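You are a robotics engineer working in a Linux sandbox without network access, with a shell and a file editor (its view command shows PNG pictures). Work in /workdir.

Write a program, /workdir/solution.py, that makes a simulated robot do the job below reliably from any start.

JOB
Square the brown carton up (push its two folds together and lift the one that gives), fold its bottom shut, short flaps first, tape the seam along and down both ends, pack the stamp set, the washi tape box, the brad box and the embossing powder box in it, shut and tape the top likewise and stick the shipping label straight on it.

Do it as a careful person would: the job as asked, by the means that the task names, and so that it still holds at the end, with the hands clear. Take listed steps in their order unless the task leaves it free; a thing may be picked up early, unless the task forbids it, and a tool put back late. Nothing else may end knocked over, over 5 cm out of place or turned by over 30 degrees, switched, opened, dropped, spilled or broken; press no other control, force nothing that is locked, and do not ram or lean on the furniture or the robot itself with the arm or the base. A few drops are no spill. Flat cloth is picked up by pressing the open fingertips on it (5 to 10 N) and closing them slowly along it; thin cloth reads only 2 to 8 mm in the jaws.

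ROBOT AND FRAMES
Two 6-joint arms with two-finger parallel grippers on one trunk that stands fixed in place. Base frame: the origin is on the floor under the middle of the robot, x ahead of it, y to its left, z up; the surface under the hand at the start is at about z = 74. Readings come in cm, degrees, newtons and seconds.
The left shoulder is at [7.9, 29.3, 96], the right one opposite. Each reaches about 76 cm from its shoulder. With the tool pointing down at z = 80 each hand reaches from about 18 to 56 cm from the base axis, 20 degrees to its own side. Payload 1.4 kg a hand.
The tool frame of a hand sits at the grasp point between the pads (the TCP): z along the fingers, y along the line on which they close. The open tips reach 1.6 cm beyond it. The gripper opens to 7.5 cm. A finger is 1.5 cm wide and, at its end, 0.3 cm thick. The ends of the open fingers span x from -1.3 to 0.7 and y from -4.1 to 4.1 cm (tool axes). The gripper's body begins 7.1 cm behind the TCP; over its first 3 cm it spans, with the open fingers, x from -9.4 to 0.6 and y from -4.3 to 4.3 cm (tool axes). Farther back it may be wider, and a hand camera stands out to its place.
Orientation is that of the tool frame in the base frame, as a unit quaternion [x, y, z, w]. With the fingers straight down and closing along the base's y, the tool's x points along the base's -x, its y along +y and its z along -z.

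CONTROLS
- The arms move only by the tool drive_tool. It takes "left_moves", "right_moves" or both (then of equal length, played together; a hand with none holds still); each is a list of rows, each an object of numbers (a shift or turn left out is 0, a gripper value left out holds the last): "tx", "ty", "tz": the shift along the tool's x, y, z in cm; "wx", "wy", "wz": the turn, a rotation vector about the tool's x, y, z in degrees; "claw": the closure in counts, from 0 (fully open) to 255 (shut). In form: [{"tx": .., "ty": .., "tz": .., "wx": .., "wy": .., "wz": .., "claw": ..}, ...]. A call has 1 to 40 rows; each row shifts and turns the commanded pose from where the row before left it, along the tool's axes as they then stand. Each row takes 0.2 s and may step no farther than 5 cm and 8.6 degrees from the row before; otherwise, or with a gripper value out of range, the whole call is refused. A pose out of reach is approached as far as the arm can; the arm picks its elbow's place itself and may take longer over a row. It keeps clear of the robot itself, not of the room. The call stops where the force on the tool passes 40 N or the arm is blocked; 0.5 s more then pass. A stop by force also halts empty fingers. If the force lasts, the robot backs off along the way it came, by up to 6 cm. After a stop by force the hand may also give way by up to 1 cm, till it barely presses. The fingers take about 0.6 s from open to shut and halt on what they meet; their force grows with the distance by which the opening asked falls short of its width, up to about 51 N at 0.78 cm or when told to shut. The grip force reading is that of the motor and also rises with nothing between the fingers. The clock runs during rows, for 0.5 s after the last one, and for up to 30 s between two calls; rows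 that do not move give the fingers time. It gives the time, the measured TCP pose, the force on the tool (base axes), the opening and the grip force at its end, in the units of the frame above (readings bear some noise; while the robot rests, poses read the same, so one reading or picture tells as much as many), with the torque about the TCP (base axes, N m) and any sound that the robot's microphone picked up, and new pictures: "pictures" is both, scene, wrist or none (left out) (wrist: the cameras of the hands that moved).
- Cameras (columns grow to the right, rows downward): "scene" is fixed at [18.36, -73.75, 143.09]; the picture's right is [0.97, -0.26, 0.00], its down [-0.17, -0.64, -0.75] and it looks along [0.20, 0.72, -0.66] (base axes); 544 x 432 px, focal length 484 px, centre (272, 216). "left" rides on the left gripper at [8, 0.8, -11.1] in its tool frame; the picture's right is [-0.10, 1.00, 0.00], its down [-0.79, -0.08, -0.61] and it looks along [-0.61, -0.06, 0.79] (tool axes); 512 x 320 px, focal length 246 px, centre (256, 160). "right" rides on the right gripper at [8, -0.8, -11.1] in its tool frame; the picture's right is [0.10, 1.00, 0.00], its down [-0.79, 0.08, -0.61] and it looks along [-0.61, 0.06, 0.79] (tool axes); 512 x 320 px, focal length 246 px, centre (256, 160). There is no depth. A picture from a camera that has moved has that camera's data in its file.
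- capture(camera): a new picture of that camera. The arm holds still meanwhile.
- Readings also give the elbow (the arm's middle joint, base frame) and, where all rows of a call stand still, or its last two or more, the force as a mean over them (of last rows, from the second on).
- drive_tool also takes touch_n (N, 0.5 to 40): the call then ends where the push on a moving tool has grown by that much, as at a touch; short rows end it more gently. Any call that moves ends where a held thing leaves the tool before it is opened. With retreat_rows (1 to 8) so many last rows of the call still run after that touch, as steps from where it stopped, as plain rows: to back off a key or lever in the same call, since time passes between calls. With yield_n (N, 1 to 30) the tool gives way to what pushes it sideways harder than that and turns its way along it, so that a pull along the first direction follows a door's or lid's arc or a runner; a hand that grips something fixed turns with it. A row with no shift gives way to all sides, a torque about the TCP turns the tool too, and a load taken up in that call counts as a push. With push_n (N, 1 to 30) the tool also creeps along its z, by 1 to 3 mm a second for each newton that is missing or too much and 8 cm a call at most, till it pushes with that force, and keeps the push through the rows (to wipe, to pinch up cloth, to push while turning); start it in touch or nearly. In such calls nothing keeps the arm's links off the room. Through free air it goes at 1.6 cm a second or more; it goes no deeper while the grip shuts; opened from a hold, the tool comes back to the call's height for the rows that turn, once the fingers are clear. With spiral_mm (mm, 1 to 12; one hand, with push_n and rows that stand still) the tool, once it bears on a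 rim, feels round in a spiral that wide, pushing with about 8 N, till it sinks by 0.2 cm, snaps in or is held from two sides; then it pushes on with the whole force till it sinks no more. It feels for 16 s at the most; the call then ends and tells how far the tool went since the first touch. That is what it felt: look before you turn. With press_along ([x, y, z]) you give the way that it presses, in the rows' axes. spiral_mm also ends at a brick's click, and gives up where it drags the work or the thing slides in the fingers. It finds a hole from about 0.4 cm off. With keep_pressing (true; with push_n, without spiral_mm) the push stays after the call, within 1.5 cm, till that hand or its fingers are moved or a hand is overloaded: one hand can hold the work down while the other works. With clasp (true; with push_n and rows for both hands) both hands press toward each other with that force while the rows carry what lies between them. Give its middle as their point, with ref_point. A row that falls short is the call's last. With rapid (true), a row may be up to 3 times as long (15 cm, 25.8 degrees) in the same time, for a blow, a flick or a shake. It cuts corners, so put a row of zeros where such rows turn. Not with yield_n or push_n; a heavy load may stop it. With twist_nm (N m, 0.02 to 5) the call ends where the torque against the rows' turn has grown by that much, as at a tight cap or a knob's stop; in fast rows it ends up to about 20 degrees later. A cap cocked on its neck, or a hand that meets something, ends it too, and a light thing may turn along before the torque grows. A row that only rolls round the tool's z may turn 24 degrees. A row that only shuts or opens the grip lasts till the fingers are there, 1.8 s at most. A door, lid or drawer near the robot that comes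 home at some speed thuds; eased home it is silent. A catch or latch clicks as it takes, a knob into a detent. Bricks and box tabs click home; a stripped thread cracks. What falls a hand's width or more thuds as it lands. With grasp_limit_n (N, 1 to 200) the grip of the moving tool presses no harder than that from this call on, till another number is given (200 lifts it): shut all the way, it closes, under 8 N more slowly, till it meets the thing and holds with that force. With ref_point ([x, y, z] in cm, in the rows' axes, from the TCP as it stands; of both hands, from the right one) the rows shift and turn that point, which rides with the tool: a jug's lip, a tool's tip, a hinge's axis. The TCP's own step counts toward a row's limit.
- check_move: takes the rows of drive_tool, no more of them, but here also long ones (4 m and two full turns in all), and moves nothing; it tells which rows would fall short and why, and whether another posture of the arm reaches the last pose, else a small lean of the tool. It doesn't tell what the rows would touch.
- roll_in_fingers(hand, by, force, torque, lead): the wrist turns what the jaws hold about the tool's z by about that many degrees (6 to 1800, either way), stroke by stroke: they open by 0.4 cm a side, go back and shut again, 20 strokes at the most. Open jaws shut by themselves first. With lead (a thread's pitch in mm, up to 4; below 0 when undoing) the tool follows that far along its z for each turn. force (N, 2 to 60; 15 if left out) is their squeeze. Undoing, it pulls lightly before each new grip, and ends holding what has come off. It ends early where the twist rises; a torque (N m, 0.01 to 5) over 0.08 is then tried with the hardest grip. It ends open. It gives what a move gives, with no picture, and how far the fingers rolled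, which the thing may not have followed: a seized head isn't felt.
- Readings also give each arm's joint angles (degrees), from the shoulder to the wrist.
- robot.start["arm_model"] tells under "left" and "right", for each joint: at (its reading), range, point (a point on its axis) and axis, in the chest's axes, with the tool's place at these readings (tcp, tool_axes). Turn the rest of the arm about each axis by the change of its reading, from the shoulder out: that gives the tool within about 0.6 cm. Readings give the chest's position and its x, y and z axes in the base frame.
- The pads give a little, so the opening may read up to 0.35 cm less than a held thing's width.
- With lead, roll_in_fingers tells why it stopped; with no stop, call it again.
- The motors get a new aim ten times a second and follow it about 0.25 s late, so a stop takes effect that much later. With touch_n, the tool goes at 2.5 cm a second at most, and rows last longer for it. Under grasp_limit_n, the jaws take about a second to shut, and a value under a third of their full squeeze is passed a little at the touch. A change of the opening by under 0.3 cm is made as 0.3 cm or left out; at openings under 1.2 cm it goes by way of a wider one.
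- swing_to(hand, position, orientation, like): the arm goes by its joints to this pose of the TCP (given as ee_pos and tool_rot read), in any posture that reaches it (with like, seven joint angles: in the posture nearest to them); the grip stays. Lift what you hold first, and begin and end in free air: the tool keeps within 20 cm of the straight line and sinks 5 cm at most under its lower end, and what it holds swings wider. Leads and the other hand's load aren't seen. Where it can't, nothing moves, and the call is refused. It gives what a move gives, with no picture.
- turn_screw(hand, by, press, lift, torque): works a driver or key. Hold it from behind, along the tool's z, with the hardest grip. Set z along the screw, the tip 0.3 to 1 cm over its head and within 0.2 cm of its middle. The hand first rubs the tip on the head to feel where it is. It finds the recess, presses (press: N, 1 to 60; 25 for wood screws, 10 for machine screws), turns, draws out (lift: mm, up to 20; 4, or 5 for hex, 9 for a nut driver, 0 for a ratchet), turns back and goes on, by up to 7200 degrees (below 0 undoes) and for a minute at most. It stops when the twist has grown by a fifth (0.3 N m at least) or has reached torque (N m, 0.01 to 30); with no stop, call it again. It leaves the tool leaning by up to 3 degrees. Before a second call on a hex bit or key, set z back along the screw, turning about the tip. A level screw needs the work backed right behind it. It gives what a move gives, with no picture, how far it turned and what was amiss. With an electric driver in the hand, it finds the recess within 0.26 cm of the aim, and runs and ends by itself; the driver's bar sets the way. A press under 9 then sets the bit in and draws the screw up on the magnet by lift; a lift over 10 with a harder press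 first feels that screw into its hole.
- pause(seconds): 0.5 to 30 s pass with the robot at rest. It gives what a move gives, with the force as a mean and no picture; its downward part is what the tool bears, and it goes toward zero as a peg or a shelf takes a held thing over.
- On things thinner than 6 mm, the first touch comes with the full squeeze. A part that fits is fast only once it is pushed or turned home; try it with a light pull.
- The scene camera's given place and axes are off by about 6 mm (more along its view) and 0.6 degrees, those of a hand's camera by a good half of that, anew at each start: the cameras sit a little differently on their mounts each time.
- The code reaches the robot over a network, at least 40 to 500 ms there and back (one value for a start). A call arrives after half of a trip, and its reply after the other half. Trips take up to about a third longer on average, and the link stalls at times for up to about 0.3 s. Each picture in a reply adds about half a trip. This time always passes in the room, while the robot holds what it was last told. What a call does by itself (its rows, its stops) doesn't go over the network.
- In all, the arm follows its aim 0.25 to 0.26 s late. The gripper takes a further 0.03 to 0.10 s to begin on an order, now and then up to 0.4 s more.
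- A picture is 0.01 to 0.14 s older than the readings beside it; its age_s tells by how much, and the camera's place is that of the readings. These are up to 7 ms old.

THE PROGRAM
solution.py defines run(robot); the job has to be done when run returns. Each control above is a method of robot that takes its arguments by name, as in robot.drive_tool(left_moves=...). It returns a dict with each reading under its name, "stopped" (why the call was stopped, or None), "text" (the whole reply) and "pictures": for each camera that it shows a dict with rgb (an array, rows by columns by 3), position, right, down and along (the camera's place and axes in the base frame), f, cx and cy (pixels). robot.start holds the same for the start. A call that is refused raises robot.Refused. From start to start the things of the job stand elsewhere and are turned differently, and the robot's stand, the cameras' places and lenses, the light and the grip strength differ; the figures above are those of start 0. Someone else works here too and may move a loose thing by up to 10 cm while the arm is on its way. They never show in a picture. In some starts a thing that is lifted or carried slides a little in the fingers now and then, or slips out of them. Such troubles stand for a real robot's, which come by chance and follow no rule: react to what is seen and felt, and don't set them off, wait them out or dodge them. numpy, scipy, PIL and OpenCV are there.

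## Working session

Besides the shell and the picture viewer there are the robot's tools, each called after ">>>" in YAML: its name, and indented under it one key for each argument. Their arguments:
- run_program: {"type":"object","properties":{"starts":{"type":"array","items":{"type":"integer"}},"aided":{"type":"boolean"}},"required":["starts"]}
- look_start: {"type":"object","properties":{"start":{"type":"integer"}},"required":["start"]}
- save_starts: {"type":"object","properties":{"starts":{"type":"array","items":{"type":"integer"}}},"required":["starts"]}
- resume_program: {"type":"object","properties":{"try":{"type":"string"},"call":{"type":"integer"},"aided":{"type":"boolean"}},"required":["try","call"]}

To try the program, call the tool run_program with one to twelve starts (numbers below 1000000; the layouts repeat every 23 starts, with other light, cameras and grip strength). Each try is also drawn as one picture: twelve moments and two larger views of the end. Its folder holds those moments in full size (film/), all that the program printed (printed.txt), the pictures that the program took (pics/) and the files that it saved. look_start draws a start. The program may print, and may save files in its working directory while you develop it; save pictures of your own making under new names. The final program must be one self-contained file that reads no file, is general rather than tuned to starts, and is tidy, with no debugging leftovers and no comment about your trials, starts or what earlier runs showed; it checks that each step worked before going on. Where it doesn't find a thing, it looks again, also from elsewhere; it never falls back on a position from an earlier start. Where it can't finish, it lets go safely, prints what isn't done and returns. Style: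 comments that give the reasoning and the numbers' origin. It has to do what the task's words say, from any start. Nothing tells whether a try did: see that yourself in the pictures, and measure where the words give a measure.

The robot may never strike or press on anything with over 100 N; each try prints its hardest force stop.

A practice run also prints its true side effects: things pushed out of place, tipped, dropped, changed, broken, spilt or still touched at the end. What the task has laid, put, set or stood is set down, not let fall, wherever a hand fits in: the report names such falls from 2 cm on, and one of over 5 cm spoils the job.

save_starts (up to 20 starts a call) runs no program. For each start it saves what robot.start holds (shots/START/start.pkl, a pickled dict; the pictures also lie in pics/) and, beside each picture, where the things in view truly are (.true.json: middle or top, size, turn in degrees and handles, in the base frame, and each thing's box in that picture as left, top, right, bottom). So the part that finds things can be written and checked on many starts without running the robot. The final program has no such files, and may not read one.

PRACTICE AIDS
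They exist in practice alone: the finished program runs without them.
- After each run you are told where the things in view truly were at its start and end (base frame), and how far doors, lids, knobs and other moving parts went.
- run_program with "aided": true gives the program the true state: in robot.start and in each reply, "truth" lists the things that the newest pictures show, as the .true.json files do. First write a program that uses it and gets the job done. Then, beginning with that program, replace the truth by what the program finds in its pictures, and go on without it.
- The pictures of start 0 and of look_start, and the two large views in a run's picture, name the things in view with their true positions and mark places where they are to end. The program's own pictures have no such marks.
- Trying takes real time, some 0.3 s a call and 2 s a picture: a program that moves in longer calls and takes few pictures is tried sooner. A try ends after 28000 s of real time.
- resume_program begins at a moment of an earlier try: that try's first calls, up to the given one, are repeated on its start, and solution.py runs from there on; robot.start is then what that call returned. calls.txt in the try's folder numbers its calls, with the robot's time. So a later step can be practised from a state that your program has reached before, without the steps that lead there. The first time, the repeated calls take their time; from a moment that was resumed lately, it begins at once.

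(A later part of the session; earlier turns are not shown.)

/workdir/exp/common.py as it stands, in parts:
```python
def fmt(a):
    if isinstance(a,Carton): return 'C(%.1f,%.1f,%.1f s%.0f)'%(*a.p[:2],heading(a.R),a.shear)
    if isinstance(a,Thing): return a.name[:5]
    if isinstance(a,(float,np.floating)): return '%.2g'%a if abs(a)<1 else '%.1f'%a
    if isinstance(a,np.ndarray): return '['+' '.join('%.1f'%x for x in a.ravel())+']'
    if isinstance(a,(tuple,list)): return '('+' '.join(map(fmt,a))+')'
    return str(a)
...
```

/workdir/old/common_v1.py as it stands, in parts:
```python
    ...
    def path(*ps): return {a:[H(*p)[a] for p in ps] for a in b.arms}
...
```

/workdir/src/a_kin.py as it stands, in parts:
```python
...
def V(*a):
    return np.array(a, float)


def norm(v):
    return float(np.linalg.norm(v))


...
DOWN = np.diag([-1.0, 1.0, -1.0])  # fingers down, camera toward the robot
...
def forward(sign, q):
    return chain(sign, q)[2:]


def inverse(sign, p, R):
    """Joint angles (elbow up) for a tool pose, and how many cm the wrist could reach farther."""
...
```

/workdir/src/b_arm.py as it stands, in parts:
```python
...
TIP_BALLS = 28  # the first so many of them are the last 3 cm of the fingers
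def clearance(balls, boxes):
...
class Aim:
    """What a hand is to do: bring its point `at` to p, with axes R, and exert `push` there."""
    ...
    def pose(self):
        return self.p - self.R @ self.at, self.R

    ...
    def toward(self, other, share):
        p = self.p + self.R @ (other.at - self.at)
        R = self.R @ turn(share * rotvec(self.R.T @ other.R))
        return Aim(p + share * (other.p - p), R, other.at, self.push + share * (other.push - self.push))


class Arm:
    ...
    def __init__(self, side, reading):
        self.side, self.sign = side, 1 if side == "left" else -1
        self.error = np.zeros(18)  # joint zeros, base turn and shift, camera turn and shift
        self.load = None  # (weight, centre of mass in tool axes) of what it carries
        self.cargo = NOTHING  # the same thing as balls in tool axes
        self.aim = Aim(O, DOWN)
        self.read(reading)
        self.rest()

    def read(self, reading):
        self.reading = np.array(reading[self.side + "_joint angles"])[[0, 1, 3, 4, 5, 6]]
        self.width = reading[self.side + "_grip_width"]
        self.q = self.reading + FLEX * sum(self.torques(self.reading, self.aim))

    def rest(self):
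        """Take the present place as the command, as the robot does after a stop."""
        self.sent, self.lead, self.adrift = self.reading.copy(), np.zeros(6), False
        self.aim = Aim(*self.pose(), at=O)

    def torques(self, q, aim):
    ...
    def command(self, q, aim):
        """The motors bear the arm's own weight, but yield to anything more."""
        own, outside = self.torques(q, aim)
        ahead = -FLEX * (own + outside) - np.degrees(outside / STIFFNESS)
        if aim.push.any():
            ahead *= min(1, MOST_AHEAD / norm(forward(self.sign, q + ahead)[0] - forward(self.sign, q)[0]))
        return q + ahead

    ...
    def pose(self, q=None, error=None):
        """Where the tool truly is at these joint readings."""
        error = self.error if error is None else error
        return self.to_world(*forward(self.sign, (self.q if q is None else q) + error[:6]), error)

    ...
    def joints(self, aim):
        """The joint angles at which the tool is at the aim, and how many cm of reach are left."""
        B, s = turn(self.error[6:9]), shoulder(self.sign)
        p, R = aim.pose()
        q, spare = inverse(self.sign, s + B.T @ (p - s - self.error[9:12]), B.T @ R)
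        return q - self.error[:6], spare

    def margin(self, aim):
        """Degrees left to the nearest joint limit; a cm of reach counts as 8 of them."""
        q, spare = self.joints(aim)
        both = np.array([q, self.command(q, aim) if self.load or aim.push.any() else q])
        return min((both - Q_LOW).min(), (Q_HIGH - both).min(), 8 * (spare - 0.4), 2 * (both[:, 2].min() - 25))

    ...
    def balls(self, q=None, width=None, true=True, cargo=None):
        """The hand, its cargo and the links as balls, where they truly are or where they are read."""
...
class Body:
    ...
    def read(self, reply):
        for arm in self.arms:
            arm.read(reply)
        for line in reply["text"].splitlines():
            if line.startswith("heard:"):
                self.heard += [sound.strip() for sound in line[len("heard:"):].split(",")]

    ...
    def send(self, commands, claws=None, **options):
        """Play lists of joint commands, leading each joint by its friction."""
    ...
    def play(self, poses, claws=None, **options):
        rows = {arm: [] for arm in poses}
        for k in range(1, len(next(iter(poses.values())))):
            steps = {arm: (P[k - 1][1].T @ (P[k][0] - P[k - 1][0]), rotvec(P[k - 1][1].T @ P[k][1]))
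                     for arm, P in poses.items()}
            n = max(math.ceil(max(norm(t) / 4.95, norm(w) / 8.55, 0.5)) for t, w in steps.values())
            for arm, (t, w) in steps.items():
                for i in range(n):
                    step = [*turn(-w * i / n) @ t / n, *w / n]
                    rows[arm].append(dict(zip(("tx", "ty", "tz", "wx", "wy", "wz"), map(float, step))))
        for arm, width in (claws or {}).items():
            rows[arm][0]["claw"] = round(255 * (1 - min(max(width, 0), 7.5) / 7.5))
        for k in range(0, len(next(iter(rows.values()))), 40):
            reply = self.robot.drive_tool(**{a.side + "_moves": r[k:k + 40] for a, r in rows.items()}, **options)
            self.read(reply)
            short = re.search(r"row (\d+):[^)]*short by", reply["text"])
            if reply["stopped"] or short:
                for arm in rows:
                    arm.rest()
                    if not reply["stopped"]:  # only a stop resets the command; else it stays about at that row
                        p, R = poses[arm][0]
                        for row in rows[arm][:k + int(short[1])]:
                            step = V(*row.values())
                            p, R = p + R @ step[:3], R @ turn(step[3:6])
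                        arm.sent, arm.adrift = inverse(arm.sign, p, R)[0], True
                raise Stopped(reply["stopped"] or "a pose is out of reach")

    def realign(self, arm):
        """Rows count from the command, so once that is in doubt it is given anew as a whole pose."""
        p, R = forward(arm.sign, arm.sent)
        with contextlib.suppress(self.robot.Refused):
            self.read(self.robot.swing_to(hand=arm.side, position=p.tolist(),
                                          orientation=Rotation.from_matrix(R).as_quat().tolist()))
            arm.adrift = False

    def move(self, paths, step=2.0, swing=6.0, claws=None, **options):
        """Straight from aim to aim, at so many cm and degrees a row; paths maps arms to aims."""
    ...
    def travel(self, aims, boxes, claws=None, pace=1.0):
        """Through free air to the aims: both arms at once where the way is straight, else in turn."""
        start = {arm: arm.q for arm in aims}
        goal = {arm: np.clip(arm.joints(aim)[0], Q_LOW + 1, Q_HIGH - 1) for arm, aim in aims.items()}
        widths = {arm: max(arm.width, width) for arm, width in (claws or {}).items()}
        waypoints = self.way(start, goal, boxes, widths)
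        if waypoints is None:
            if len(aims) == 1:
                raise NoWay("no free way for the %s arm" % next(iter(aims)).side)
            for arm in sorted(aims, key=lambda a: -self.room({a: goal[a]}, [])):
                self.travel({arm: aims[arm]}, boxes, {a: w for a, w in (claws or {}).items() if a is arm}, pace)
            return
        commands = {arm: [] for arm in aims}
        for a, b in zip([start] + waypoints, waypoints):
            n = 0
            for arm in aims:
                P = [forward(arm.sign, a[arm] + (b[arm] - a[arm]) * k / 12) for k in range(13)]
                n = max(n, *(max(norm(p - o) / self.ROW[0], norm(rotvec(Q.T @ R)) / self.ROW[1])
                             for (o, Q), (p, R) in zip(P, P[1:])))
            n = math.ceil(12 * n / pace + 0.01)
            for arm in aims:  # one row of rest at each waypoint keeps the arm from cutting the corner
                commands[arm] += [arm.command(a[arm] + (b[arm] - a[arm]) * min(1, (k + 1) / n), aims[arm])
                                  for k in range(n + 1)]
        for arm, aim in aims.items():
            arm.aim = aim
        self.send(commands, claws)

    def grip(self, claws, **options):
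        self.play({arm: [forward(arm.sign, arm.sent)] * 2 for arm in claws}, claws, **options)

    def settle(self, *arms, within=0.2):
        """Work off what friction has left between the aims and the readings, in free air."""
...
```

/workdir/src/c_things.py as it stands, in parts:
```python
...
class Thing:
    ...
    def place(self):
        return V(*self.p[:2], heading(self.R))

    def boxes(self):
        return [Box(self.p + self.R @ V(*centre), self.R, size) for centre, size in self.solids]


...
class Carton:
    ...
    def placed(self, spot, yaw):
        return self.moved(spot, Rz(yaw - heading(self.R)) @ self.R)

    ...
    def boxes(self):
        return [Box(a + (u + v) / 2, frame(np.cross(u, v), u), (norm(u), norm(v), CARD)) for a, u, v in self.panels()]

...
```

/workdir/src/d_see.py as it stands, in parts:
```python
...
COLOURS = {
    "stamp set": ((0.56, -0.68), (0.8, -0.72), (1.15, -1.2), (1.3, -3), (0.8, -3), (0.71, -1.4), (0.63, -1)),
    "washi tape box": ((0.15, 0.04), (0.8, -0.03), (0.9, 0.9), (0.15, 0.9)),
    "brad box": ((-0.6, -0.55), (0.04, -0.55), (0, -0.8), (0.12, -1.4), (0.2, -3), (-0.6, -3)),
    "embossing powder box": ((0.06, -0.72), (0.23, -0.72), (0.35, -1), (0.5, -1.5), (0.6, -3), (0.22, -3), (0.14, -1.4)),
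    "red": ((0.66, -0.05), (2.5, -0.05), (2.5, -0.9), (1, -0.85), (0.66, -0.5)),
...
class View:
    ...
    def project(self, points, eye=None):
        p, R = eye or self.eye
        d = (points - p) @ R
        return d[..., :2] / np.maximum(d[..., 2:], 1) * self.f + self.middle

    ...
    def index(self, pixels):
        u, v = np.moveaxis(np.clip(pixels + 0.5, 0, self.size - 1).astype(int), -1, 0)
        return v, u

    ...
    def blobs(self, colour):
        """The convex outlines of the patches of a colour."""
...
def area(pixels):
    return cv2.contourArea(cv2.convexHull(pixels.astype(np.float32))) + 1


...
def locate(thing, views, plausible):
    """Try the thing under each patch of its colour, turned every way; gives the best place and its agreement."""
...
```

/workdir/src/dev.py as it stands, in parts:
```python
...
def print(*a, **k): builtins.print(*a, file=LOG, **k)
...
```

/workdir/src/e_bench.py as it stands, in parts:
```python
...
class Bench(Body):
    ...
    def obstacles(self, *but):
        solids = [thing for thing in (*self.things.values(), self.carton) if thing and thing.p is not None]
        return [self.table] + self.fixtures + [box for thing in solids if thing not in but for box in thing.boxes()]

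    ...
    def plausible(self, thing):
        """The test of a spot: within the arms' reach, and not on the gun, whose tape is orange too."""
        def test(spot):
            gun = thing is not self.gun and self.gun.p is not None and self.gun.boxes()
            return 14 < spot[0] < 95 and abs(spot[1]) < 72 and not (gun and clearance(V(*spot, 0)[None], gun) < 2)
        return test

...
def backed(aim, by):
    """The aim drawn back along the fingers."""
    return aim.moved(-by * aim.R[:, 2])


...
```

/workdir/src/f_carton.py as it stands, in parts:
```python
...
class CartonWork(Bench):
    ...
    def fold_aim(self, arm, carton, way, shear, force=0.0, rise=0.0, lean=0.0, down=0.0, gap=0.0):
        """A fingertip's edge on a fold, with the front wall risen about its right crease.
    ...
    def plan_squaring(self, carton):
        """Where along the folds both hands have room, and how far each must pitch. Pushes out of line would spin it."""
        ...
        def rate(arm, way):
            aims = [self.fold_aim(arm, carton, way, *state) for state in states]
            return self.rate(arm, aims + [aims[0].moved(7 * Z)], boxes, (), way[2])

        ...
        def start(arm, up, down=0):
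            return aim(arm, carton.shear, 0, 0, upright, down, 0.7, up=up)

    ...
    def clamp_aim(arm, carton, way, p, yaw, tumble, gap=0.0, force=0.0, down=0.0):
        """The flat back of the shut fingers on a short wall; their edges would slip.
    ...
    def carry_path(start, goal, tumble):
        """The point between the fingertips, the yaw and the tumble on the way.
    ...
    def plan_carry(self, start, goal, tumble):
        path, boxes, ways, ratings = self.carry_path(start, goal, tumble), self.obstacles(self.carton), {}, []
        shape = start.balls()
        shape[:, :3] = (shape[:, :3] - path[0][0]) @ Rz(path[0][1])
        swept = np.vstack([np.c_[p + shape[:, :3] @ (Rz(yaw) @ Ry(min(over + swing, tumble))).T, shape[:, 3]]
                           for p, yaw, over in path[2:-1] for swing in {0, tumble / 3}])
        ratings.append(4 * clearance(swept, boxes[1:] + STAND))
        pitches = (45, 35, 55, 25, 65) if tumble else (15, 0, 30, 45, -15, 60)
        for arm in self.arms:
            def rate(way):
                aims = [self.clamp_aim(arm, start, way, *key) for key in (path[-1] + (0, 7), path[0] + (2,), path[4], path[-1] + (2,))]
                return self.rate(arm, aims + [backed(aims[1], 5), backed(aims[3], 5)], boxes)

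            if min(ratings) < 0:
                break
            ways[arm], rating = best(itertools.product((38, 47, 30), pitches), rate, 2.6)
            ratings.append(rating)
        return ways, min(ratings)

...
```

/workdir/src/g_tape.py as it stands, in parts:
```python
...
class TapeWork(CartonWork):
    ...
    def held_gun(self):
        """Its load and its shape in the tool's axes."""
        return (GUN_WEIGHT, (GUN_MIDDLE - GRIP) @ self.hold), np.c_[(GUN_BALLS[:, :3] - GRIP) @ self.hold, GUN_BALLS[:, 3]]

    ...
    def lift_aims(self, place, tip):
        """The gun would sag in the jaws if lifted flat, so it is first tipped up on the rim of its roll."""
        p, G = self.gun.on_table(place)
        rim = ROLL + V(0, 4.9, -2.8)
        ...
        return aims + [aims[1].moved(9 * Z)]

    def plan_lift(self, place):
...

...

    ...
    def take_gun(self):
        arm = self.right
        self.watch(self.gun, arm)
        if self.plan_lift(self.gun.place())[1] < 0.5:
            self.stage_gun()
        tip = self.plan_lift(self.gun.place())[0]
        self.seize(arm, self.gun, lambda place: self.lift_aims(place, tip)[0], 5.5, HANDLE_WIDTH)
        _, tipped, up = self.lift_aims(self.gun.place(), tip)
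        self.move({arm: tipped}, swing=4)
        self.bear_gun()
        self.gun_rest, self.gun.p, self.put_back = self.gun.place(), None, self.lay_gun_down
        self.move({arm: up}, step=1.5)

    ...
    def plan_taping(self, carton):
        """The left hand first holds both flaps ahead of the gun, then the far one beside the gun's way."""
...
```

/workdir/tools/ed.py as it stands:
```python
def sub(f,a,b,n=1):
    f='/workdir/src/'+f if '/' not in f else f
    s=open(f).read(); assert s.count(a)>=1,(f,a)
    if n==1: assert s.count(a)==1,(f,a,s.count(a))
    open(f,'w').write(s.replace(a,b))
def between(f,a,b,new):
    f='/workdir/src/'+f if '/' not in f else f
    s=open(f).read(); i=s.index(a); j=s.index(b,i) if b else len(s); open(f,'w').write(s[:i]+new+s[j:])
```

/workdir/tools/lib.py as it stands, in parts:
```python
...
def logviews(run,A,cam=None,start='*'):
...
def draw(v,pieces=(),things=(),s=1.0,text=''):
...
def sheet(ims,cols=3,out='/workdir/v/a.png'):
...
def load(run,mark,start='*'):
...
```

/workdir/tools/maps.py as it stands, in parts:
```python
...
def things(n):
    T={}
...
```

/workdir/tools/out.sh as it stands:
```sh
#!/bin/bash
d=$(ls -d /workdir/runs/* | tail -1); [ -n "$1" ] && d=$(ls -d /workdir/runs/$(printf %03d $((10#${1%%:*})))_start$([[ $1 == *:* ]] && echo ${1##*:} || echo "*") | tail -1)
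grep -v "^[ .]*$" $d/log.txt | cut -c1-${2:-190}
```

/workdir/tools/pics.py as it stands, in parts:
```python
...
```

View /workdir/v/a.png

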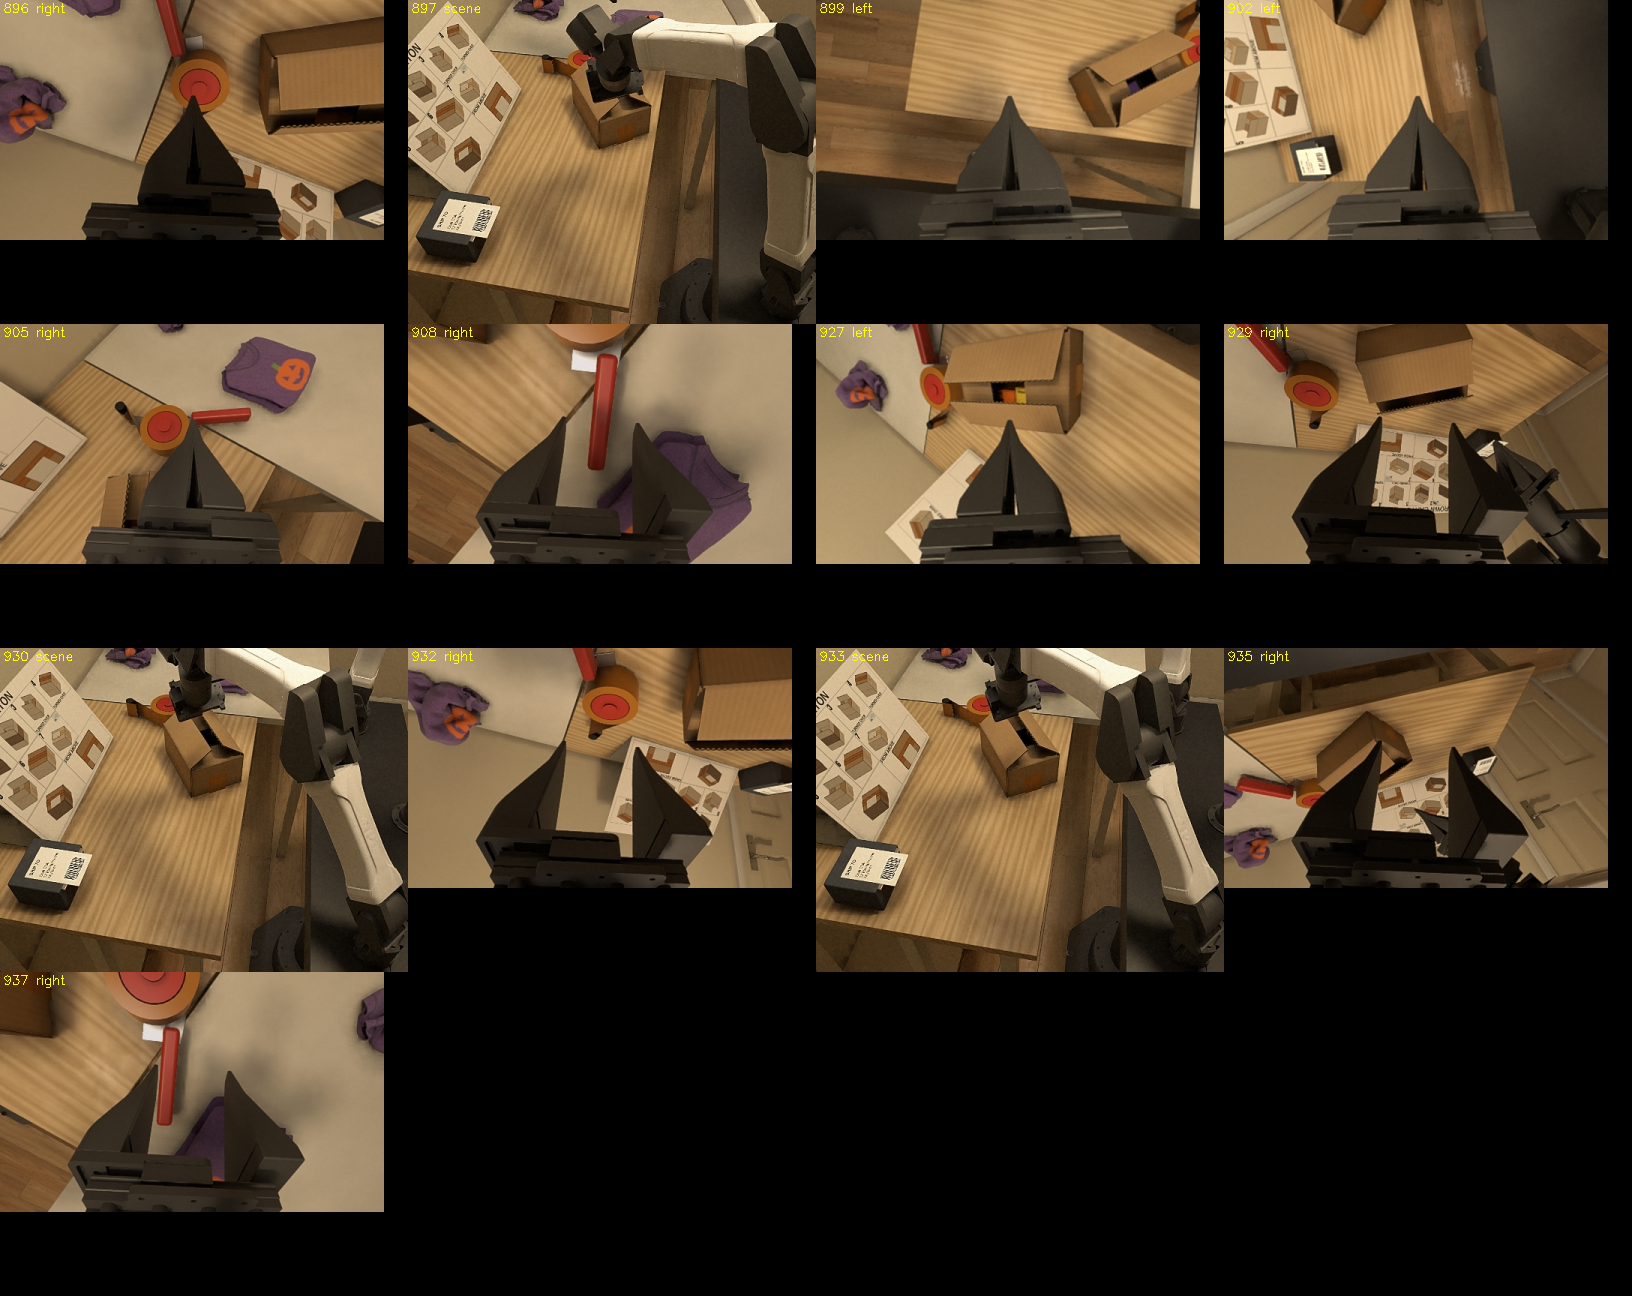

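```bash
cd /workdir && sed -n '/^Q_LOW/,/^class Box/p' src/a_kin.py | head -90; cat > /tmp/t3.py <<'E'
import sys; sys.path.insert(0,'/workdir/tools')
from lib import *
b=load(100,'shut2',15); print=builtins.print
print(b.gun.place(), b.gun_rest, b.gun_home)
pl=b.gun.place(); tip,r=b.plan_lift(pl); print(tip,r)
A=b.lift_aims(pl,tip); arm=b.right
for a in [A[0].toward(A[1],s) for s in (0,.25,.5,.75,1)]+[A[2]]: print(arm.joints(a)[0].round(), a.pose()[0].round(1))
arm.load=b.held_gun()[0]
for a in A[1:]: print(arm.command(arm.joints(a)[0],a).round())
for e in pickle.load(open('/workdir/runs/100_start15/log.pkl','rb')):
    if e['n']>895 and e['tag']!='scene': print(e['n'],e['last']['right_joint angles'],e['last']['right_ee_pos'])
E
python /tmp/t3.py
```

```text
Q_LOW, Q_HIGH = V(-148, -88, 2, -88, 2, -118), V(173, 118, 175, 88, 178, 118)
DOWN = np.diag([-1.0, 1.0, -1.0])  # fingers down, camera toward the robot


def shoulder(sign):
    return V(6, 30 * sign, 96)


def chain(sign, q):
    """A point on each joint's axis, the axes, and the tool pose; sign is +1 for the left arm."""
    R1 = Rz(-sign * q[0])
    p2 = shoulder(sign) + 2 * R1[:, 0]
    p3 = p2 + UPPER * (R1 @ Ry(q[1]))[:, 2]
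    p4 = p3 + R1 @ Ry(q[1] + q[2] - 90) @ V(FORE, 0, FORE_UP)
    R4 = R1 @ Ry(q[1] + q[2] + q[3] - 180)
    p5 = p4 - WRIST * R4[:, 2]
    R5 = R4 @ Rx(sign * (q[4] - 90))
    R6 = R5 @ Rz(sign * q[5])
    points = np.array([shoulder(sign), p2, p3, p4, p5, p5])
    axes = np.array([-sign * Z, R1[:, 1], R1[:, 1], R1[:, 1], sign * R4[:, 0], sign * R5[:, 2]])
    return points, axes, p5 + R6 @ V(-TIP_OFF, 0, -HAND), R6 @ DOWN


def forward(sign, q):
    return chain(sign, q)[2:]


def inverse(sign, p, R):
    """Joint angles (elbow up) for a tool pose, and how many cm the wrist could reach farther."""
    w = p - HAND * R[:, 2] - TIP_OFF * R[:, 0] - shoulder(sign)
    yaw = math.atan2(w[1], w[0])
    M = Rz(-math.degrees(yaw)) @ R @ DOWN
    side = math.asin(max(-1.0, min(1.0, -M[1, 2])))
    pitch = math.atan2(M[0, 2], M[2, 2])
    roll = math.atan2(M[1, 0], M[1, 1])
    r = math.hypot(w[0], w[1]) - 2 + WRIST * math.sin(pitch)
    h = w[2] + WRIST * math.cos(pitch)
    fore, d = math.hypot(FORE, FORE_UP), math.hypot(r, h)
    bend = math.acos(max(-1.0, min(1.0, (d * d - UPPER**2 - fore**2) / (2 * UPPER * fore))))
    q2 = math.atan2(r, h) - math.atan2(fore * math.sin(bend), UPPER + fore * math.cos(bend))
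    q3 = bend + math.atan2(FORE_UP, FORE)
    q4 = (pitch - q2 - q3) % (2 * math.pi) - math.pi
    return np.degrees([-sign * yaw, q2, q3, q4, sign * side + math.pi / 2, sign * roll]), UPPER + fore - d


[ 52.18 -44.07  34.77] [ 52.18 -44.07  34.77] [ 51.64 -37.49   9.53]
60 2.9572317491168505
[-35.  46.  99.  24.  72. 110.] [ 48.4 -48.8  76.5]
[-33.  35. 118.   3.  78. 111.] [ 47.9 -48.1  78.4]
[-30.  27. 134. -20.  84. 111.] [ 47.1 -47.   79.9]
[-26.  26. 148. -46.  92. 110.] [ 46.2 -45.6  81.1]
[-21.  34. 158. -77. 100. 106.] [ 45.1 -44.   81.8]
[-21.   4. 156. -45. 100. 106.] [ 45.1 -44.   90.8]
[-21.  32. 157. -85.  99. 109.]
[-21.   2. 155. -53.  99. 109.]
896 [-13.3, 35.9, 0.0, 56.1, 77.3, 94.7, -31.3] [46.93, -43.41, 98.42]
899 [-13.3, 36.0, 0.0, 56.0, 77.3, 94.7, -31.3] [46.96, -43.43, 98.44]
902 [-13.3, 36.0, 0.0, 55.9, 77.3, 94.7, -31.2] [46.97, -43.44, 98.48]
905 [21.6, -4.5, 0.0, 127.1, 29.6, 146.3, -106.1] [40.77, -33.64, 103.13]
908 [-39.1, 31.6, 0.0, 97.7, 40.6, 71.6, 105.2] [45.67, -50.3, 86.35]
927 [-15.4, -7.8, 0.0, 114.5, 62.0, 88.7, -1.2] [29.19, -36.12, 96.43]
929 [-8.3, -7.2, 0.0, 92.8, 75.3, 73.0, -24.7] [32.83, -30.79, 106.17]
932 [-28.7, 6.6, 0.0, 100.0, 41.9, 72.2, -40.3] [42.18, -47.12, 98.63]
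935 [63.3, -37.0, 0.0, 113.9, 74.2, 99.9, 71.0] [13.54, -12.27, 106.38]
937 [-37.9, 32.9, 0.0, 90.1, 39.0, 67.5, 111.4] [50.26, -51.63, 90.23]
960 [-26.8, 16.8, 0.0, 76.0, 85.6, 80.8, 38.3] [36.65, -39.48, 102.6]
962 [-27.2, 16.5, 0.0, 76.2, 85.6, 80.8, 38.9] [36.53, -39.6, 102.66]
965 [-54.2, 0.8, 0.0, 108.7, 87.0, 79.8, 110.7] [24.76, -44.08, 97.34]
968 [-54.2, -0.2, 0.0, 109.6, 87.0, 79.4, 111.9] [24.64, -43.76, 97.4]
```

```bash
cd /workdir && for s in 13 2 15 5; do tools/out.sh 100:$s 200 | grep -c . ; done; for s in 0 1 8 14 15 16; do tools/out.sh 99:$s 200 | grep touch | head -2; done; cat > /tmp/t4.py <<'E'
import sys; sys.path.insert(0,'/workdir/tools')
from lib import *
print=builtins.print
for run,s in ((100,15),(99,15),(97,15)):
    b=load(run,'staged',s); print(b.left.error.round(1)); 
    c=b.carton; ways,r=b.plan_squaring(c); print(ways.values(),r)
    a=b.fold_aim(b.left,c,ways[b.left],2,0,0,-30,4,0.7); q=b.left.joints(a)[0]; print(a.p,q.round(),forward(1,q)[0], forward(1,b.left.command(q,a))[0])
E
python /tmp/t4.py
```

```text
119
154
188
167
#106 touch [-0.1 -0.6 0.0] [-0.1 -0.0 0.2] [0.0 0.0 0.0] [-0.0 -0.7 1.1] 
#107 touch [-0.0 -0.6 0.3] [-0.0 -0.7 1.2] 34.1 
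#97 touch [-0.2 -0.7 -0.1] [-0.2 -0.1 0.1] [-0.0 -0.0 -0.3] [0.0 -0.8 0.3] 
#98 touch [0.0 -0.8 -0.0] [0.0 -0.9 0.4] 34.1 
#99 touch [-0.8 -1.3 -0.0] [0.5 -0.3 0.0] [-0.0 -0.0 -0.2] [-0.2 -1.2 -0.1] 
#100 touch [-0.2 -1.5 0.1] [-0.2 -1.4 -0.1] 34.0 
#86 touch [-0.7 -1.5 0.0] [0.6 -0.3 0.0] [-0.0 -0.0 -0.3] [-0.0 -1.4 0.0] 
#87 touch [-0.0 -1.5 0.0] [-0.0 -1.6 0.1] 34.1 
#83 touch [-0.4 -1.2 -0.0] [0.3 -0.3 0.0] [-0.0 -0.0 -0.5] [-0.0 -1.0 -0.1] 
#84 touch [-0.0 -1.2 -0.2] [-0.0 -1.3 -0.1] 34.1 
#83 touch [-0.8 -0.9 0.1] [-0.1 -0.1 0.0] [-0.0 -0.0 -0.1] [-0.5 -0.9 0.2] 
#84 touch [-0.5 -1.0 0.2] [-0.5 -1.0 0.2] 34.0 
[ 0.1 -0.5 -0.1  1.3 -0.5  2.6 -0.3 -0.4 -0.   0.4  0.3 -0.4  0.1  0.1  0.  -0.2 -0.1  0. ]
dict_values([(1.5, 10, 0.0), (1.5, 10, 1.4333333333333333)]) 2.646410383291612
[48.79  9.27 74.35] [25. 59. 67. 46. 94. 21.] [48.86  9.74 75.52] [48.51  9.99 74.78]
[ 0.  -0.3 -0.3  1.4 -0.5  2.6 -0.3 -0.4 -0.   0.3  0.2 -0.4  0.   0.   0.  -0.2 -0.2  0. ]
dict_values([(1.5, 10, 0.0), (1.5, 10, 1.4333333333333333)]) 2.6396543292149737
[48.75  9.29 74.35] [25. 59. 67. 46. 94. 21.] [48.85  9.71 75.55] [48.5   9.97 74.81]
[ 0.  -0.3 -0.3  1.4 -0.6  2.5 -0.3 -0.3 -0.   0.3  0.2 -0.4  0.   0.1  0.  -0.2 -0.1  0. ]
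dict_values([(3, 10, 0.0), (3, 0, 1.4)]) 2.7513484978278795
[49.98  9.34 74.35] [24. 62. 61. 49. 94. 21.] [50.05  9.77 75.56] [49.69 10.01 74.78]
```

```bash
cd /workdir && python - <<'E'
exec(open('tools/ed.py').read())
sub('b_arm.py','''        """Take the present place as the command, as the robot does after a stop."""
        self.sent, self.lead, self.adrift = self.reading.copy(), np.zeros(6), False
        self.aim = Aim(*self.pose(), at=O)
''','''        """After a stop the robot takes the hand's place as its command, and a loaded hand then sinks below that."""
        self.aim = Aim(*self.pose(), at=O)
        self.sent, self.lead = self.command(self.q, self.aim), np.zeros(6)
''')
sub('b_arm.py','''        self.aim = Aim(O, DOWN)
        self.read(reading)''','''        self.aim, self.adrift = Aim(O, DOWN), False
        self.read(reading)''')
sub('b_arm.py','''                    arm.rest()
                    if not reply["stopped"]:''','''                    arm.rest()
                    arm.adrift = True
                    if not reply["stopped"]:''')
sub('b_arm.py','''arm.sent, arm.adrift = inverse(arm.sign, p, R)[0], True''','''arm.sent = inverse(arm.sign, p, R)[0]''')
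sub('b_arm.py','''        self.send(commands, claws)

    def grip(''','''        self.send(commands, claws)
        for arm in aims:
            if arm.adrift or norm(arm.pose()[0] - arm.pose(goal[arm])[0]) > 2.5:
                self.realign(arm)

    def grip(''')
sub('g_tape.py','''self.move({arm: up}, step=1.5)''','''self.move({arm: up}, step=0.9)''')
E
cat > /tmp/t5.py <<'E'
import sys; sys.path.insert(0,'/workdir/tools')
from lib import *
print=builtins.print
b=load(100,'taped1',13); c=b.carton; print(fmt(c), b.near_edge, [f.centre for f in b.fixtures[:1]])
g=c.placed((40,-14),20)
path=b.carry_path(c,g,0); boxes=b.obstacles(c)
for arm in b.arms:
  for way in itertools.product((38,47,30,22),(15, 0, 30, 45, -15, 60)):
    aims=[b.clamp_aim(arm,c,way,*k) for k in (path[0]+(2,),path[0]+(0,7))]; aims.append(backed(aims[0],5))
    print(arm.side,way,['%.0f/%.1f'%(arm.margin(a),clearance(arm.balls(arm.joints(a)[0],0),boxes)) for a in aims],end='; ' if way[1]!=60 else '\n')
b=load(100,'shut1',13); c=b.carton
for p in [(42,-18,35),(44,-18,35),(42,-20,35),(44,-20,35),(44,-16,35),(42,-22,35),(44,-22,35),(46,-14,42),(42,-20,28),(44,-24,28)]:
    g=c.placed(p[:2],p[2]); print(p,b.plan_taping(g),b.plan_carry(c,g,0)[1])
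print(b.gun.place())
E
python /tmp/t5.py
```

```text
C(47.7,-15.0,46.2 s90) 21.296453035902054 [array([ 72.76, -12.69,  75.59])]
left (38, 15) ['30/11.6', '29/11.6', '28/15.4']; left (38, 0) ['26/11.7', '24/11.7', '26/15.6']; left (38, 30) ['35/11.5', '34/11.5', '30/14.9']; left (38, 45) ['40/11.0', '39/11.0', '32/13.8']; left (38, -15) ['21/11.4', '19/11.2', '23/14.6']; left (38, 60) ['27/7.5', '28/7.5', '24/9.5']
left (47, 15) ['33/11.5', '32/11.5', '31/14.8']; left (47, 0) ['26/11.6', '25/11.6', '26/15.0']; left (47, 30) ['41/11.4', '40/11.4', '37/14.3']; left (47, 45) ['44/10.0', '45/10.0', '40/12.4']; left (47, -15) ['18/10.2', '17/10.3', '20/12.9']; left (47, 60) ['32/6.7', '33/6.7', '27/8.5']
left (30, 15) ['28/11.6', '26/11.6', '25/15.8']; left (30, 0) ['26/11.8', '24/11.8', '26/16.1']; left (30, 30) ['29/11.5', '28/11.5', '25/15.3']; left (30, 45) ['31/11.4', '30/11.4', '23/14.5']; left (30, -15) ['23/11.4', '21/11.4', '25/15.6']; left (30, 60) ['25/8.0', '25/8.0', '18/10.2']
left (22, 15) ['25/11.7', '23/11.7', '23/16.2']; left (22, 0) ['26/11.9', '24/11.9', '25/16.5']; left (22, 30) ['24/11.6', '23/11.6', '19/15.6']; left (22, 45) ['22/11.5', '21/11.5', '14/14.8']; left (22, -15) ['26/11.5', '23/11.5', '27/16.0']; left (22, 60) ['17/8.5', '17/8.5', '4/10.8']
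right (38, 15) ['-95/6.8', '-83/6.9', '-116/8.9']; right (38, 0) ['-121/6.9', '-110/7.0', '-145/8.5']; right (38, 30) ['-71/6.7', '-58/6.8', '-88/9.2']; right (38, 45) ['-48/4.4', '-34/4.7', '-65/6.5']; right (38, -15) ['-146/6.8', '-135/6.8', '-173/8.3']; right (38, 60) ['-32/1.8', '-23/2.5', '-49/2.8']
right (47, 15) ['-117/6.7', '-104/6.7', '-139/8.5']; right (47, 0) ['-138/6.7', '-126/6.7', '-163/8.2']; right (47, 30) ['-97/6.0', '-84/6.3', '-117/8.0']; right (47, 45) ['-81/3.1', '-67/3.3', '-99/4.9']; right (47, -15) ['-158/6.8', '-147/6.8', '-186/8.0']; right (47, 60) ['-71/0.3', '-56/0.6', '-89/1.6']
right (30, 15) ['-76/7.1', '-64/7.3', '-94/9.5']; right (30, 0) ['-106/7.1', '-95/7.2', '-127/9.1']; right (30, 30) ['-47/6.9', '-34/7.1', '-61/9.7']; right (30, 45) ['-22/5.9', '-22/6.5', '-32/8.3']; right (30, -15) ['-134/7.0', '-124/7.2', '-159/8.6']; right (30, 60) ['5/2.8', '15/3.2', '-22/4.3']
right (22, 15) ['-56/7.7', '-45/8.0', '-71/10.2']; right (22, 0) ['-90/7.5', '-79/7.7', '-109/9.8']; right (22, 30) ['-23/7.5', '-22/7.7', '-34/10.4']; right (22, 45) ['10/7.0', '17/6.9', '1/10.0']; right (22, -15) ['-121/7.2', '-111/7.4', '-145/9.2']; right (22, 60) ['28/3.2', '23/3.1', '27/5.1']
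(42, -18, 35) (((0, 6, 0, 40, 90), (5.6, 6, 40, 77, 90)), np.float64(0.5901348951315509)) 3.8860829243989654
(44, -18, 35) (((0, 6, 0, 40, 90), (5.6, 6, 50, 77, 90)), np.float64(1.4522868504396276)) 3.4051749929988135
(42, -20, 35) (((0, 6, 0, 40, 90), (5.6, 6, 60, 77, 15)), np.float64(1.2161124061754935)) 3.023974661727441
(44, -20, 35) (((0, 6, 0, 40, 90), (5.6, 6, 50, 77, 90)), np.float64(1.4110207224077276)) 4.0
(44, -16, 35) (((0, 6, 0, 40, 90), (5.6, 8.5, 50, 68, 90)), np.float64(1.280839135460917)) 4.0
(42, -22, 35) (((0, 6, 0, 40, 90), (5.6, 6, 50, 77, 90)), np.float64(1.189218631429498)) 3.3364249385031
(44, -22, 35) (((0, 6, 0, 40, 90), (5.6, 6, 60, 77, 90)), np.float64(1.3514071919820165)) 3.1552808676809674
(46, -14, 42) (((0, 6, 0, 40, 90), (5.6, 6, 60, 77, 90)), np.float64(2.201578585026939)) 4.0
(42, -20, 28) (((0, 6, 0, 40, 90), (5.6, 8.5, 40, 77, 90)), np.float64(0.3066586336390875)) 4.0
(44, -24, 28) (((0, 6, 0, 40, 90), (5.6, 8.5, 40, 77, 90)), np.float64(0.5171544797685441)) 3.179718999116642
[ 43.66 -48.96  34.12]
```

```bash
cd /workdir && python - <<'E'
exec(open('tools/ed.py').read())
sub('f_carton.py','''                return self.rate(arm, aims + [backed(aims[1], 5), backed(aims[3], 5)], boxes)
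''','''                rating = self.rate(arm, aims + [backed(aims[1], 5), backed(aims[3], 5)], boxes)
                if way[0] < 30:  # so upright a hand may bear on the carton with more than its fingertips
                    return min(rating, 2, self.rate(arm, [self.clamp_aim(arm, start, way, *path[0])], (), start.boxes()))
                return rating
''')
sub('f_carton.py','''itertools.product((38, 47, 30), pitches)''','''itertools.product((38, 47, 30, 24), pitches)''')
E
cat > /tmp/t5.py <<'E'
import sys; sys.path.insert(0,'/workdir/tools')
from lib import *
print=builtins.print
b=load(100,'taped1',13); c=b.carton
g=c.placed((40,-14),-5); arm=b.right
path=b.carry_path(c,g,0); boxes=b.obstacles(c)
for way in itertools.product((30,24,20),(0,15,30,45,60)):
    a=b.clamp_aim(arm,c,way,*path[0]); print(way,'%.0f %.2f'%(arm.margin(a),clearance(arm.balls(arm.joints(a)[0],0)[TIP_BALLS:],c.boxes())),end='; ')
print(b.plan_carry(c,g,0))
E
python /tmp/t5.py; python tools/pics.py 100:2 4 0.75 461-487; sed -n '/^def locate/,/^def /p;/^def sights_of/,/^def /p;/^def agreement/,/^def /p' src/d_see.py
```

```text
(30, 0) -95 -0.68; (30, 15) -64 -0.17; (30, 30) -34 -0.17; (30, 45) -22 0.87; (30, 60) 21 1.03; (24, 0) -83 -0.17; (24, 15) -50 -0.13; (24, 30) -22 -0.01; (24, 45) 17 0.71; (24, 60) 27 0.71; (20, 0) -75 -0.03; (20, 15) -40 -0.17; (20, 30) -22 0.27; (20, 45) 30 0.33; (20, 60) 30 0.33; ({<lib.Arm object at 0x7f0fda3302f0>: (38, 15), <lib.Arm object at 0x7f0fdab83750>: (24, 60)}, 2)
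def sights_of(thing, views, within, pose=None):
    p, R = pose or (thing.p, thing.R)
    found = [(view.sight(colour, p + points @ R.T, within), points) for view in views for colour, points in thing.parts]
    return [(sight, points) for sight, points in found if sight]


def fit_pose(sights, pose, x, spread):
def agreement(sights, p, R):
    """About the number of sights that this pose explains."""
    return sum(np.exp(-(s.misfit(p + points @ R.T) / 1.7)**4).sum() for s, points in sights) / len(SPOKES)


def locate(thing, views, plausible):
def locate(thing, views, plausible):
    """Try the thing under each patch of its colour, turned every way; gives the best place and its agreement."""
    colour, points = thing.parts[0]
    part, found, tried = points.mean(0), [(0.0, None)], []
    for view in views:
        for blob in view.blobs(colour):
            spot = view.on_plane((blob.min(0) + blob.max(0)) / 2, TABLE + thing.height + part[2])
            if not plausible(spot) or any(norm(spot - other) < 1 for other in tried):
                continue
            tried.append(spot)
            for yaw in range(-90, 90, 45) if len(thing.parts) == 1 else range(-180, 180, 20):
                x = V(*(spot - Rz(yaw) @ part)[:2], yaw)
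                for within in (5, 2):
                    sights = sights_of(thing, views, within, thing.on_table(x))
                    if len({id(points) for _, points in sights}) < len(thing.parts):
                        break
                    x = fit_pose(sights, thing.on_table, x, V(5, 5, 60))
                else:
                    found.append((agreement(sights, *thing.on_table(x)), x))
    return max(found, key=lambda f: f[0])


def match_edges(views, pieces, pivot, reach, swing):
```

View /workdir/v/a.png

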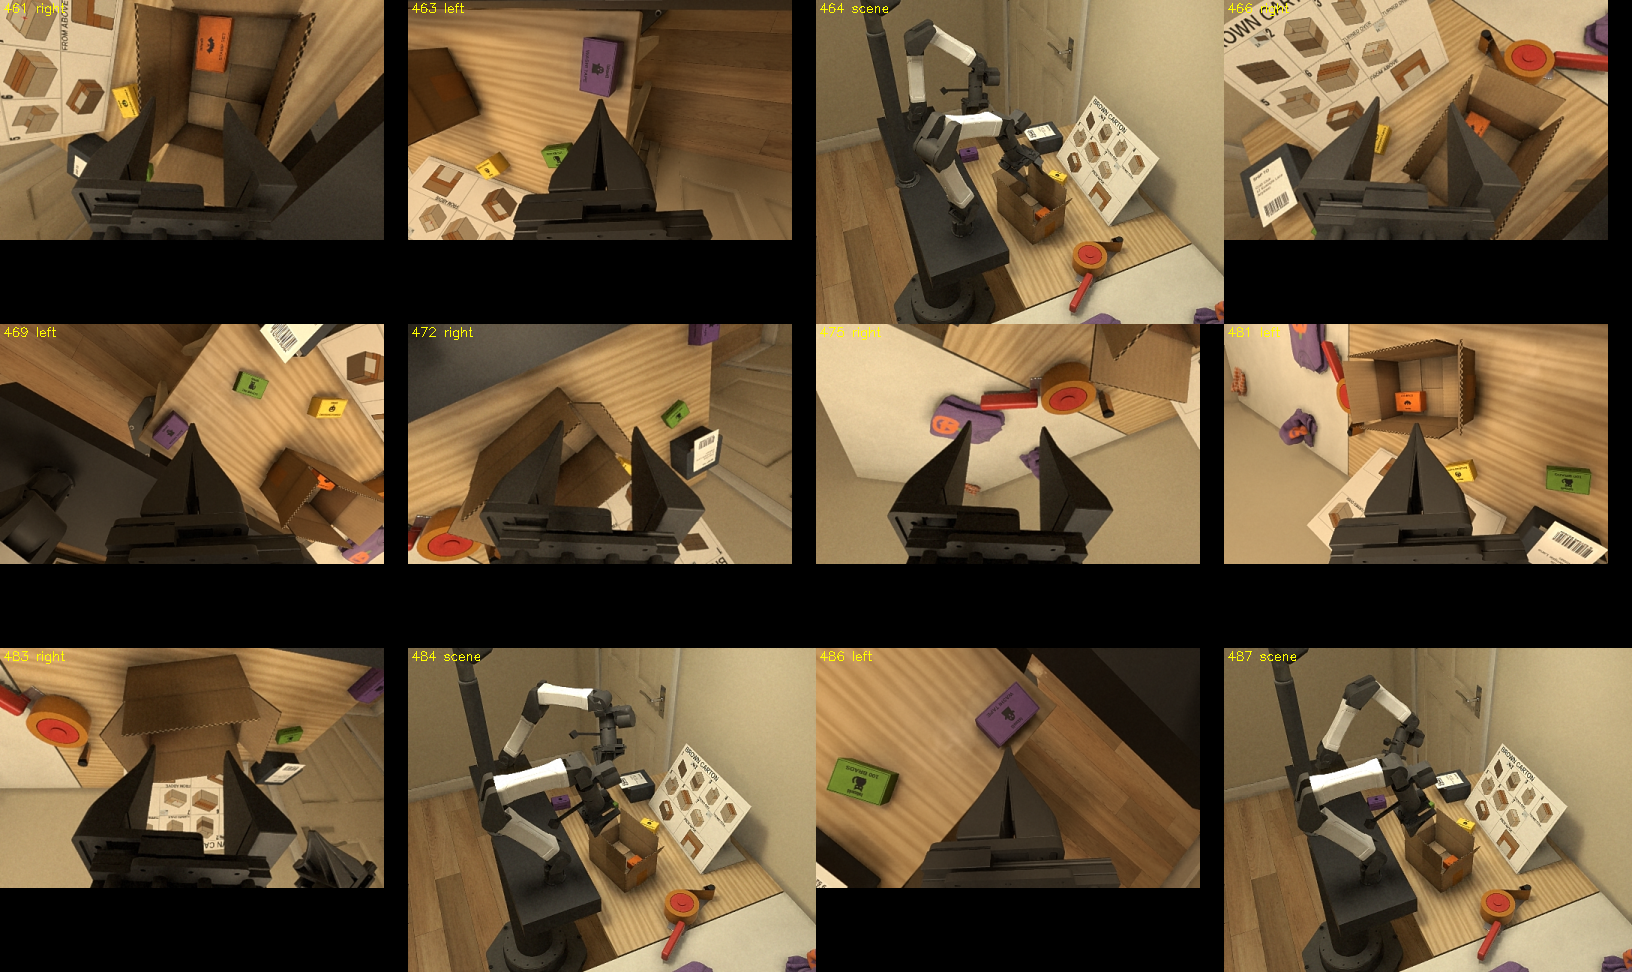

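```bash
cd /workdir && sed -n '1,/^class View/p' src/d_see.py | head -70; sed -n '/^class Sight/,/^class \|^def /p' src/d_see.py; cat > /tmp/t6.py <<'E'
import sys; sys.path.insert(0,'/workdir/tools')
from lib import *
print=builtins.print
b=load(100,'stamp',2); t=b.things['washi tape box']; print(t.place())
vs=[v for v in logviews(100,b.arms,b.scene,2) if v.n in (463,464,469,486)]
ims=[]
for v in vs:
    print(v.n,locate(t,[v],b.plausible(t)),[area(x) for x in v.blobs(t.name)])
    im=draw(v,things=[t]); m=v.colours==list(COLOURS).index(t.name)+1; im[m]=(255,0,255); ims.append(im)
    px=v.project(t.p+V(0,0,3.8)); print(v.rgb[v.index(px)], v.rgb[v.index(v.project(t.p+V(2,1,3.8)))])
sheet(ims,2)
E
python /tmp/t6.py
```

```text
# -------------------------------------------------------------------- seeing

# Each colour is a polygon of (log red/green, log blue/green), which shadows hardly change.
COLOURS = {
    "stamp set": ((0.56, -0.68), (0.8, -0.72), (1.15, -1.2), (1.3, -3), (0.8, -3), (0.71, -1.4), (0.63, -1)),
    "washi tape box": ((0.15, 0.04), (0.8, -0.03), (0.9, 0.9), (0.15, 0.9)),
    "brad box": ((-0.6, -0.55), (0.04, -0.55), (0, -0.8), (0.12, -1.4), (0.2, -3), (-0.6, -3)),
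    "embossing powder box": ((0.06, -0.72), (0.23, -0.72), (0.35, -1), (0.5, -1.5), (0.6, -3), (0.22, -3), (0.14, -1.4)),
    "red": ((0.66, -0.05), (2.5, -0.05), (2.5, -0.9), (1, -0.85), (0.66, -0.5)),
    "tape": ((0.42, -0.85), (0.58, -0.8), (0.7, -1.4), (0.75, -2), (0.55, -2), (0.48, -1.3)),
    "white": ((-0.2, 0.1), (0.12, 0.1), (0.19, -0.3), (-0.2, -0.3)),
}
SPOKES = ring(O, 1)[:, :2]
BEARINGS = 16  # directions in which edges are told apart


@functools.lru_cache(maxsize=None)
def colour_table():
    table = np.zeros((256, 256), np.uint8)
    for k, polygon in enumerate(COLOURS.values()):
        cv2.fillPoly(table, [np.round(40 * np.array(polygon) + 128).astype(np.int32)], k + 1)
    return table


def find_ridges(rgb):
    """For each bearing, the crests of the brightness and colour steps that run that way (0 to 255)."""
    log = np.log(rgb.astype(np.float32) + 20)
    channels = [log.mean(2), 0.7 * (log[..., 0] - log[..., 2])]
    y, x = np.mgrid[-8:9, -8:9]
    angles, steps, ridges = np.arange(BEARINGS) * 180 / BEARINGS, [], []
    for angle in angles:
        t, n = x * cos(angle) + y * sin(angle), y * cos(angle) - x * sin(angle)
        kernel = n * np.exp(-t * t / 28 - n * n / 1.8)
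        steps.append(cv2.magnitude(*(cv2.filter2D(c, -1, kernel / (kernel * n).sum()) for c in channels)))
    strongest = np.max(steps, axis=0)
    for angle, step in zip(angles, steps):
        def beside(image, by):
            return [cv2.warpAffine(image, np.array([[1, 0, -k * sin(angle)], [0, 1, k * cos(angle)]]), step.shape[::-1])
                    for k in (by, -by)]

        # Wood grain has more of the same on both sides; an edge of the card is plain on one side at least.
        grain = np.minimum(*beside(cv2.GaussianBlur(step, (0, 0), 2.2), 7))
        crest = (step >= np.maximum(*beside(step, 1))) & (step > 0.7 * strongest)
        strength = np.maximum(step - 1.6 * grain - 0.002, 0)
        ridges.append((255 * crest * np.tanh(strength / 0.018)).astype(np.uint8))
    return ridges


class View:
class Sight:
    """How far a patch reaches along each of the spokes, and along which of them it is not cut off."""

    def __init__(self, view, colour, reach, valid):
        self.view, self.colour, self.reach, self.valid = view, colour, reach, valid

    def misfit(self, points, eye=None):
        """In pixels, large ones damped. Blur shrinks a patch by about one all round, so its size is left out."""
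        off = ((self.view.project(points, eye) @ SPOKES.T).max(0) - self.reach)[self.valid] - 1
        return np.arcsinh(off - np.clip(off.mean(), -1, 1) * self.valid.all())


def sights_of(thing, views, within, pose=None):
[23.05 16.94 -6.72]
463 (np.float64(0.47250148051036184), array([23.12, 16.41, -8.36])) [3193.5]
[90 65 73] [115  76  97]
464 (0.0, None) [383.5, 602.5, 372.5]
[123  95  59] [113  85  47]
469 (np.float64(0.5286177102162427), array([ 22.96,  16.23, -10.58])) [1303.5, 1181.5]
[67 43 49] [109  70  90]
486 (np.float64(0.7493484100307733), array([23.13, 16.73, -4.47])) [3670.5]
[100  73  86] [103  68  87]
```

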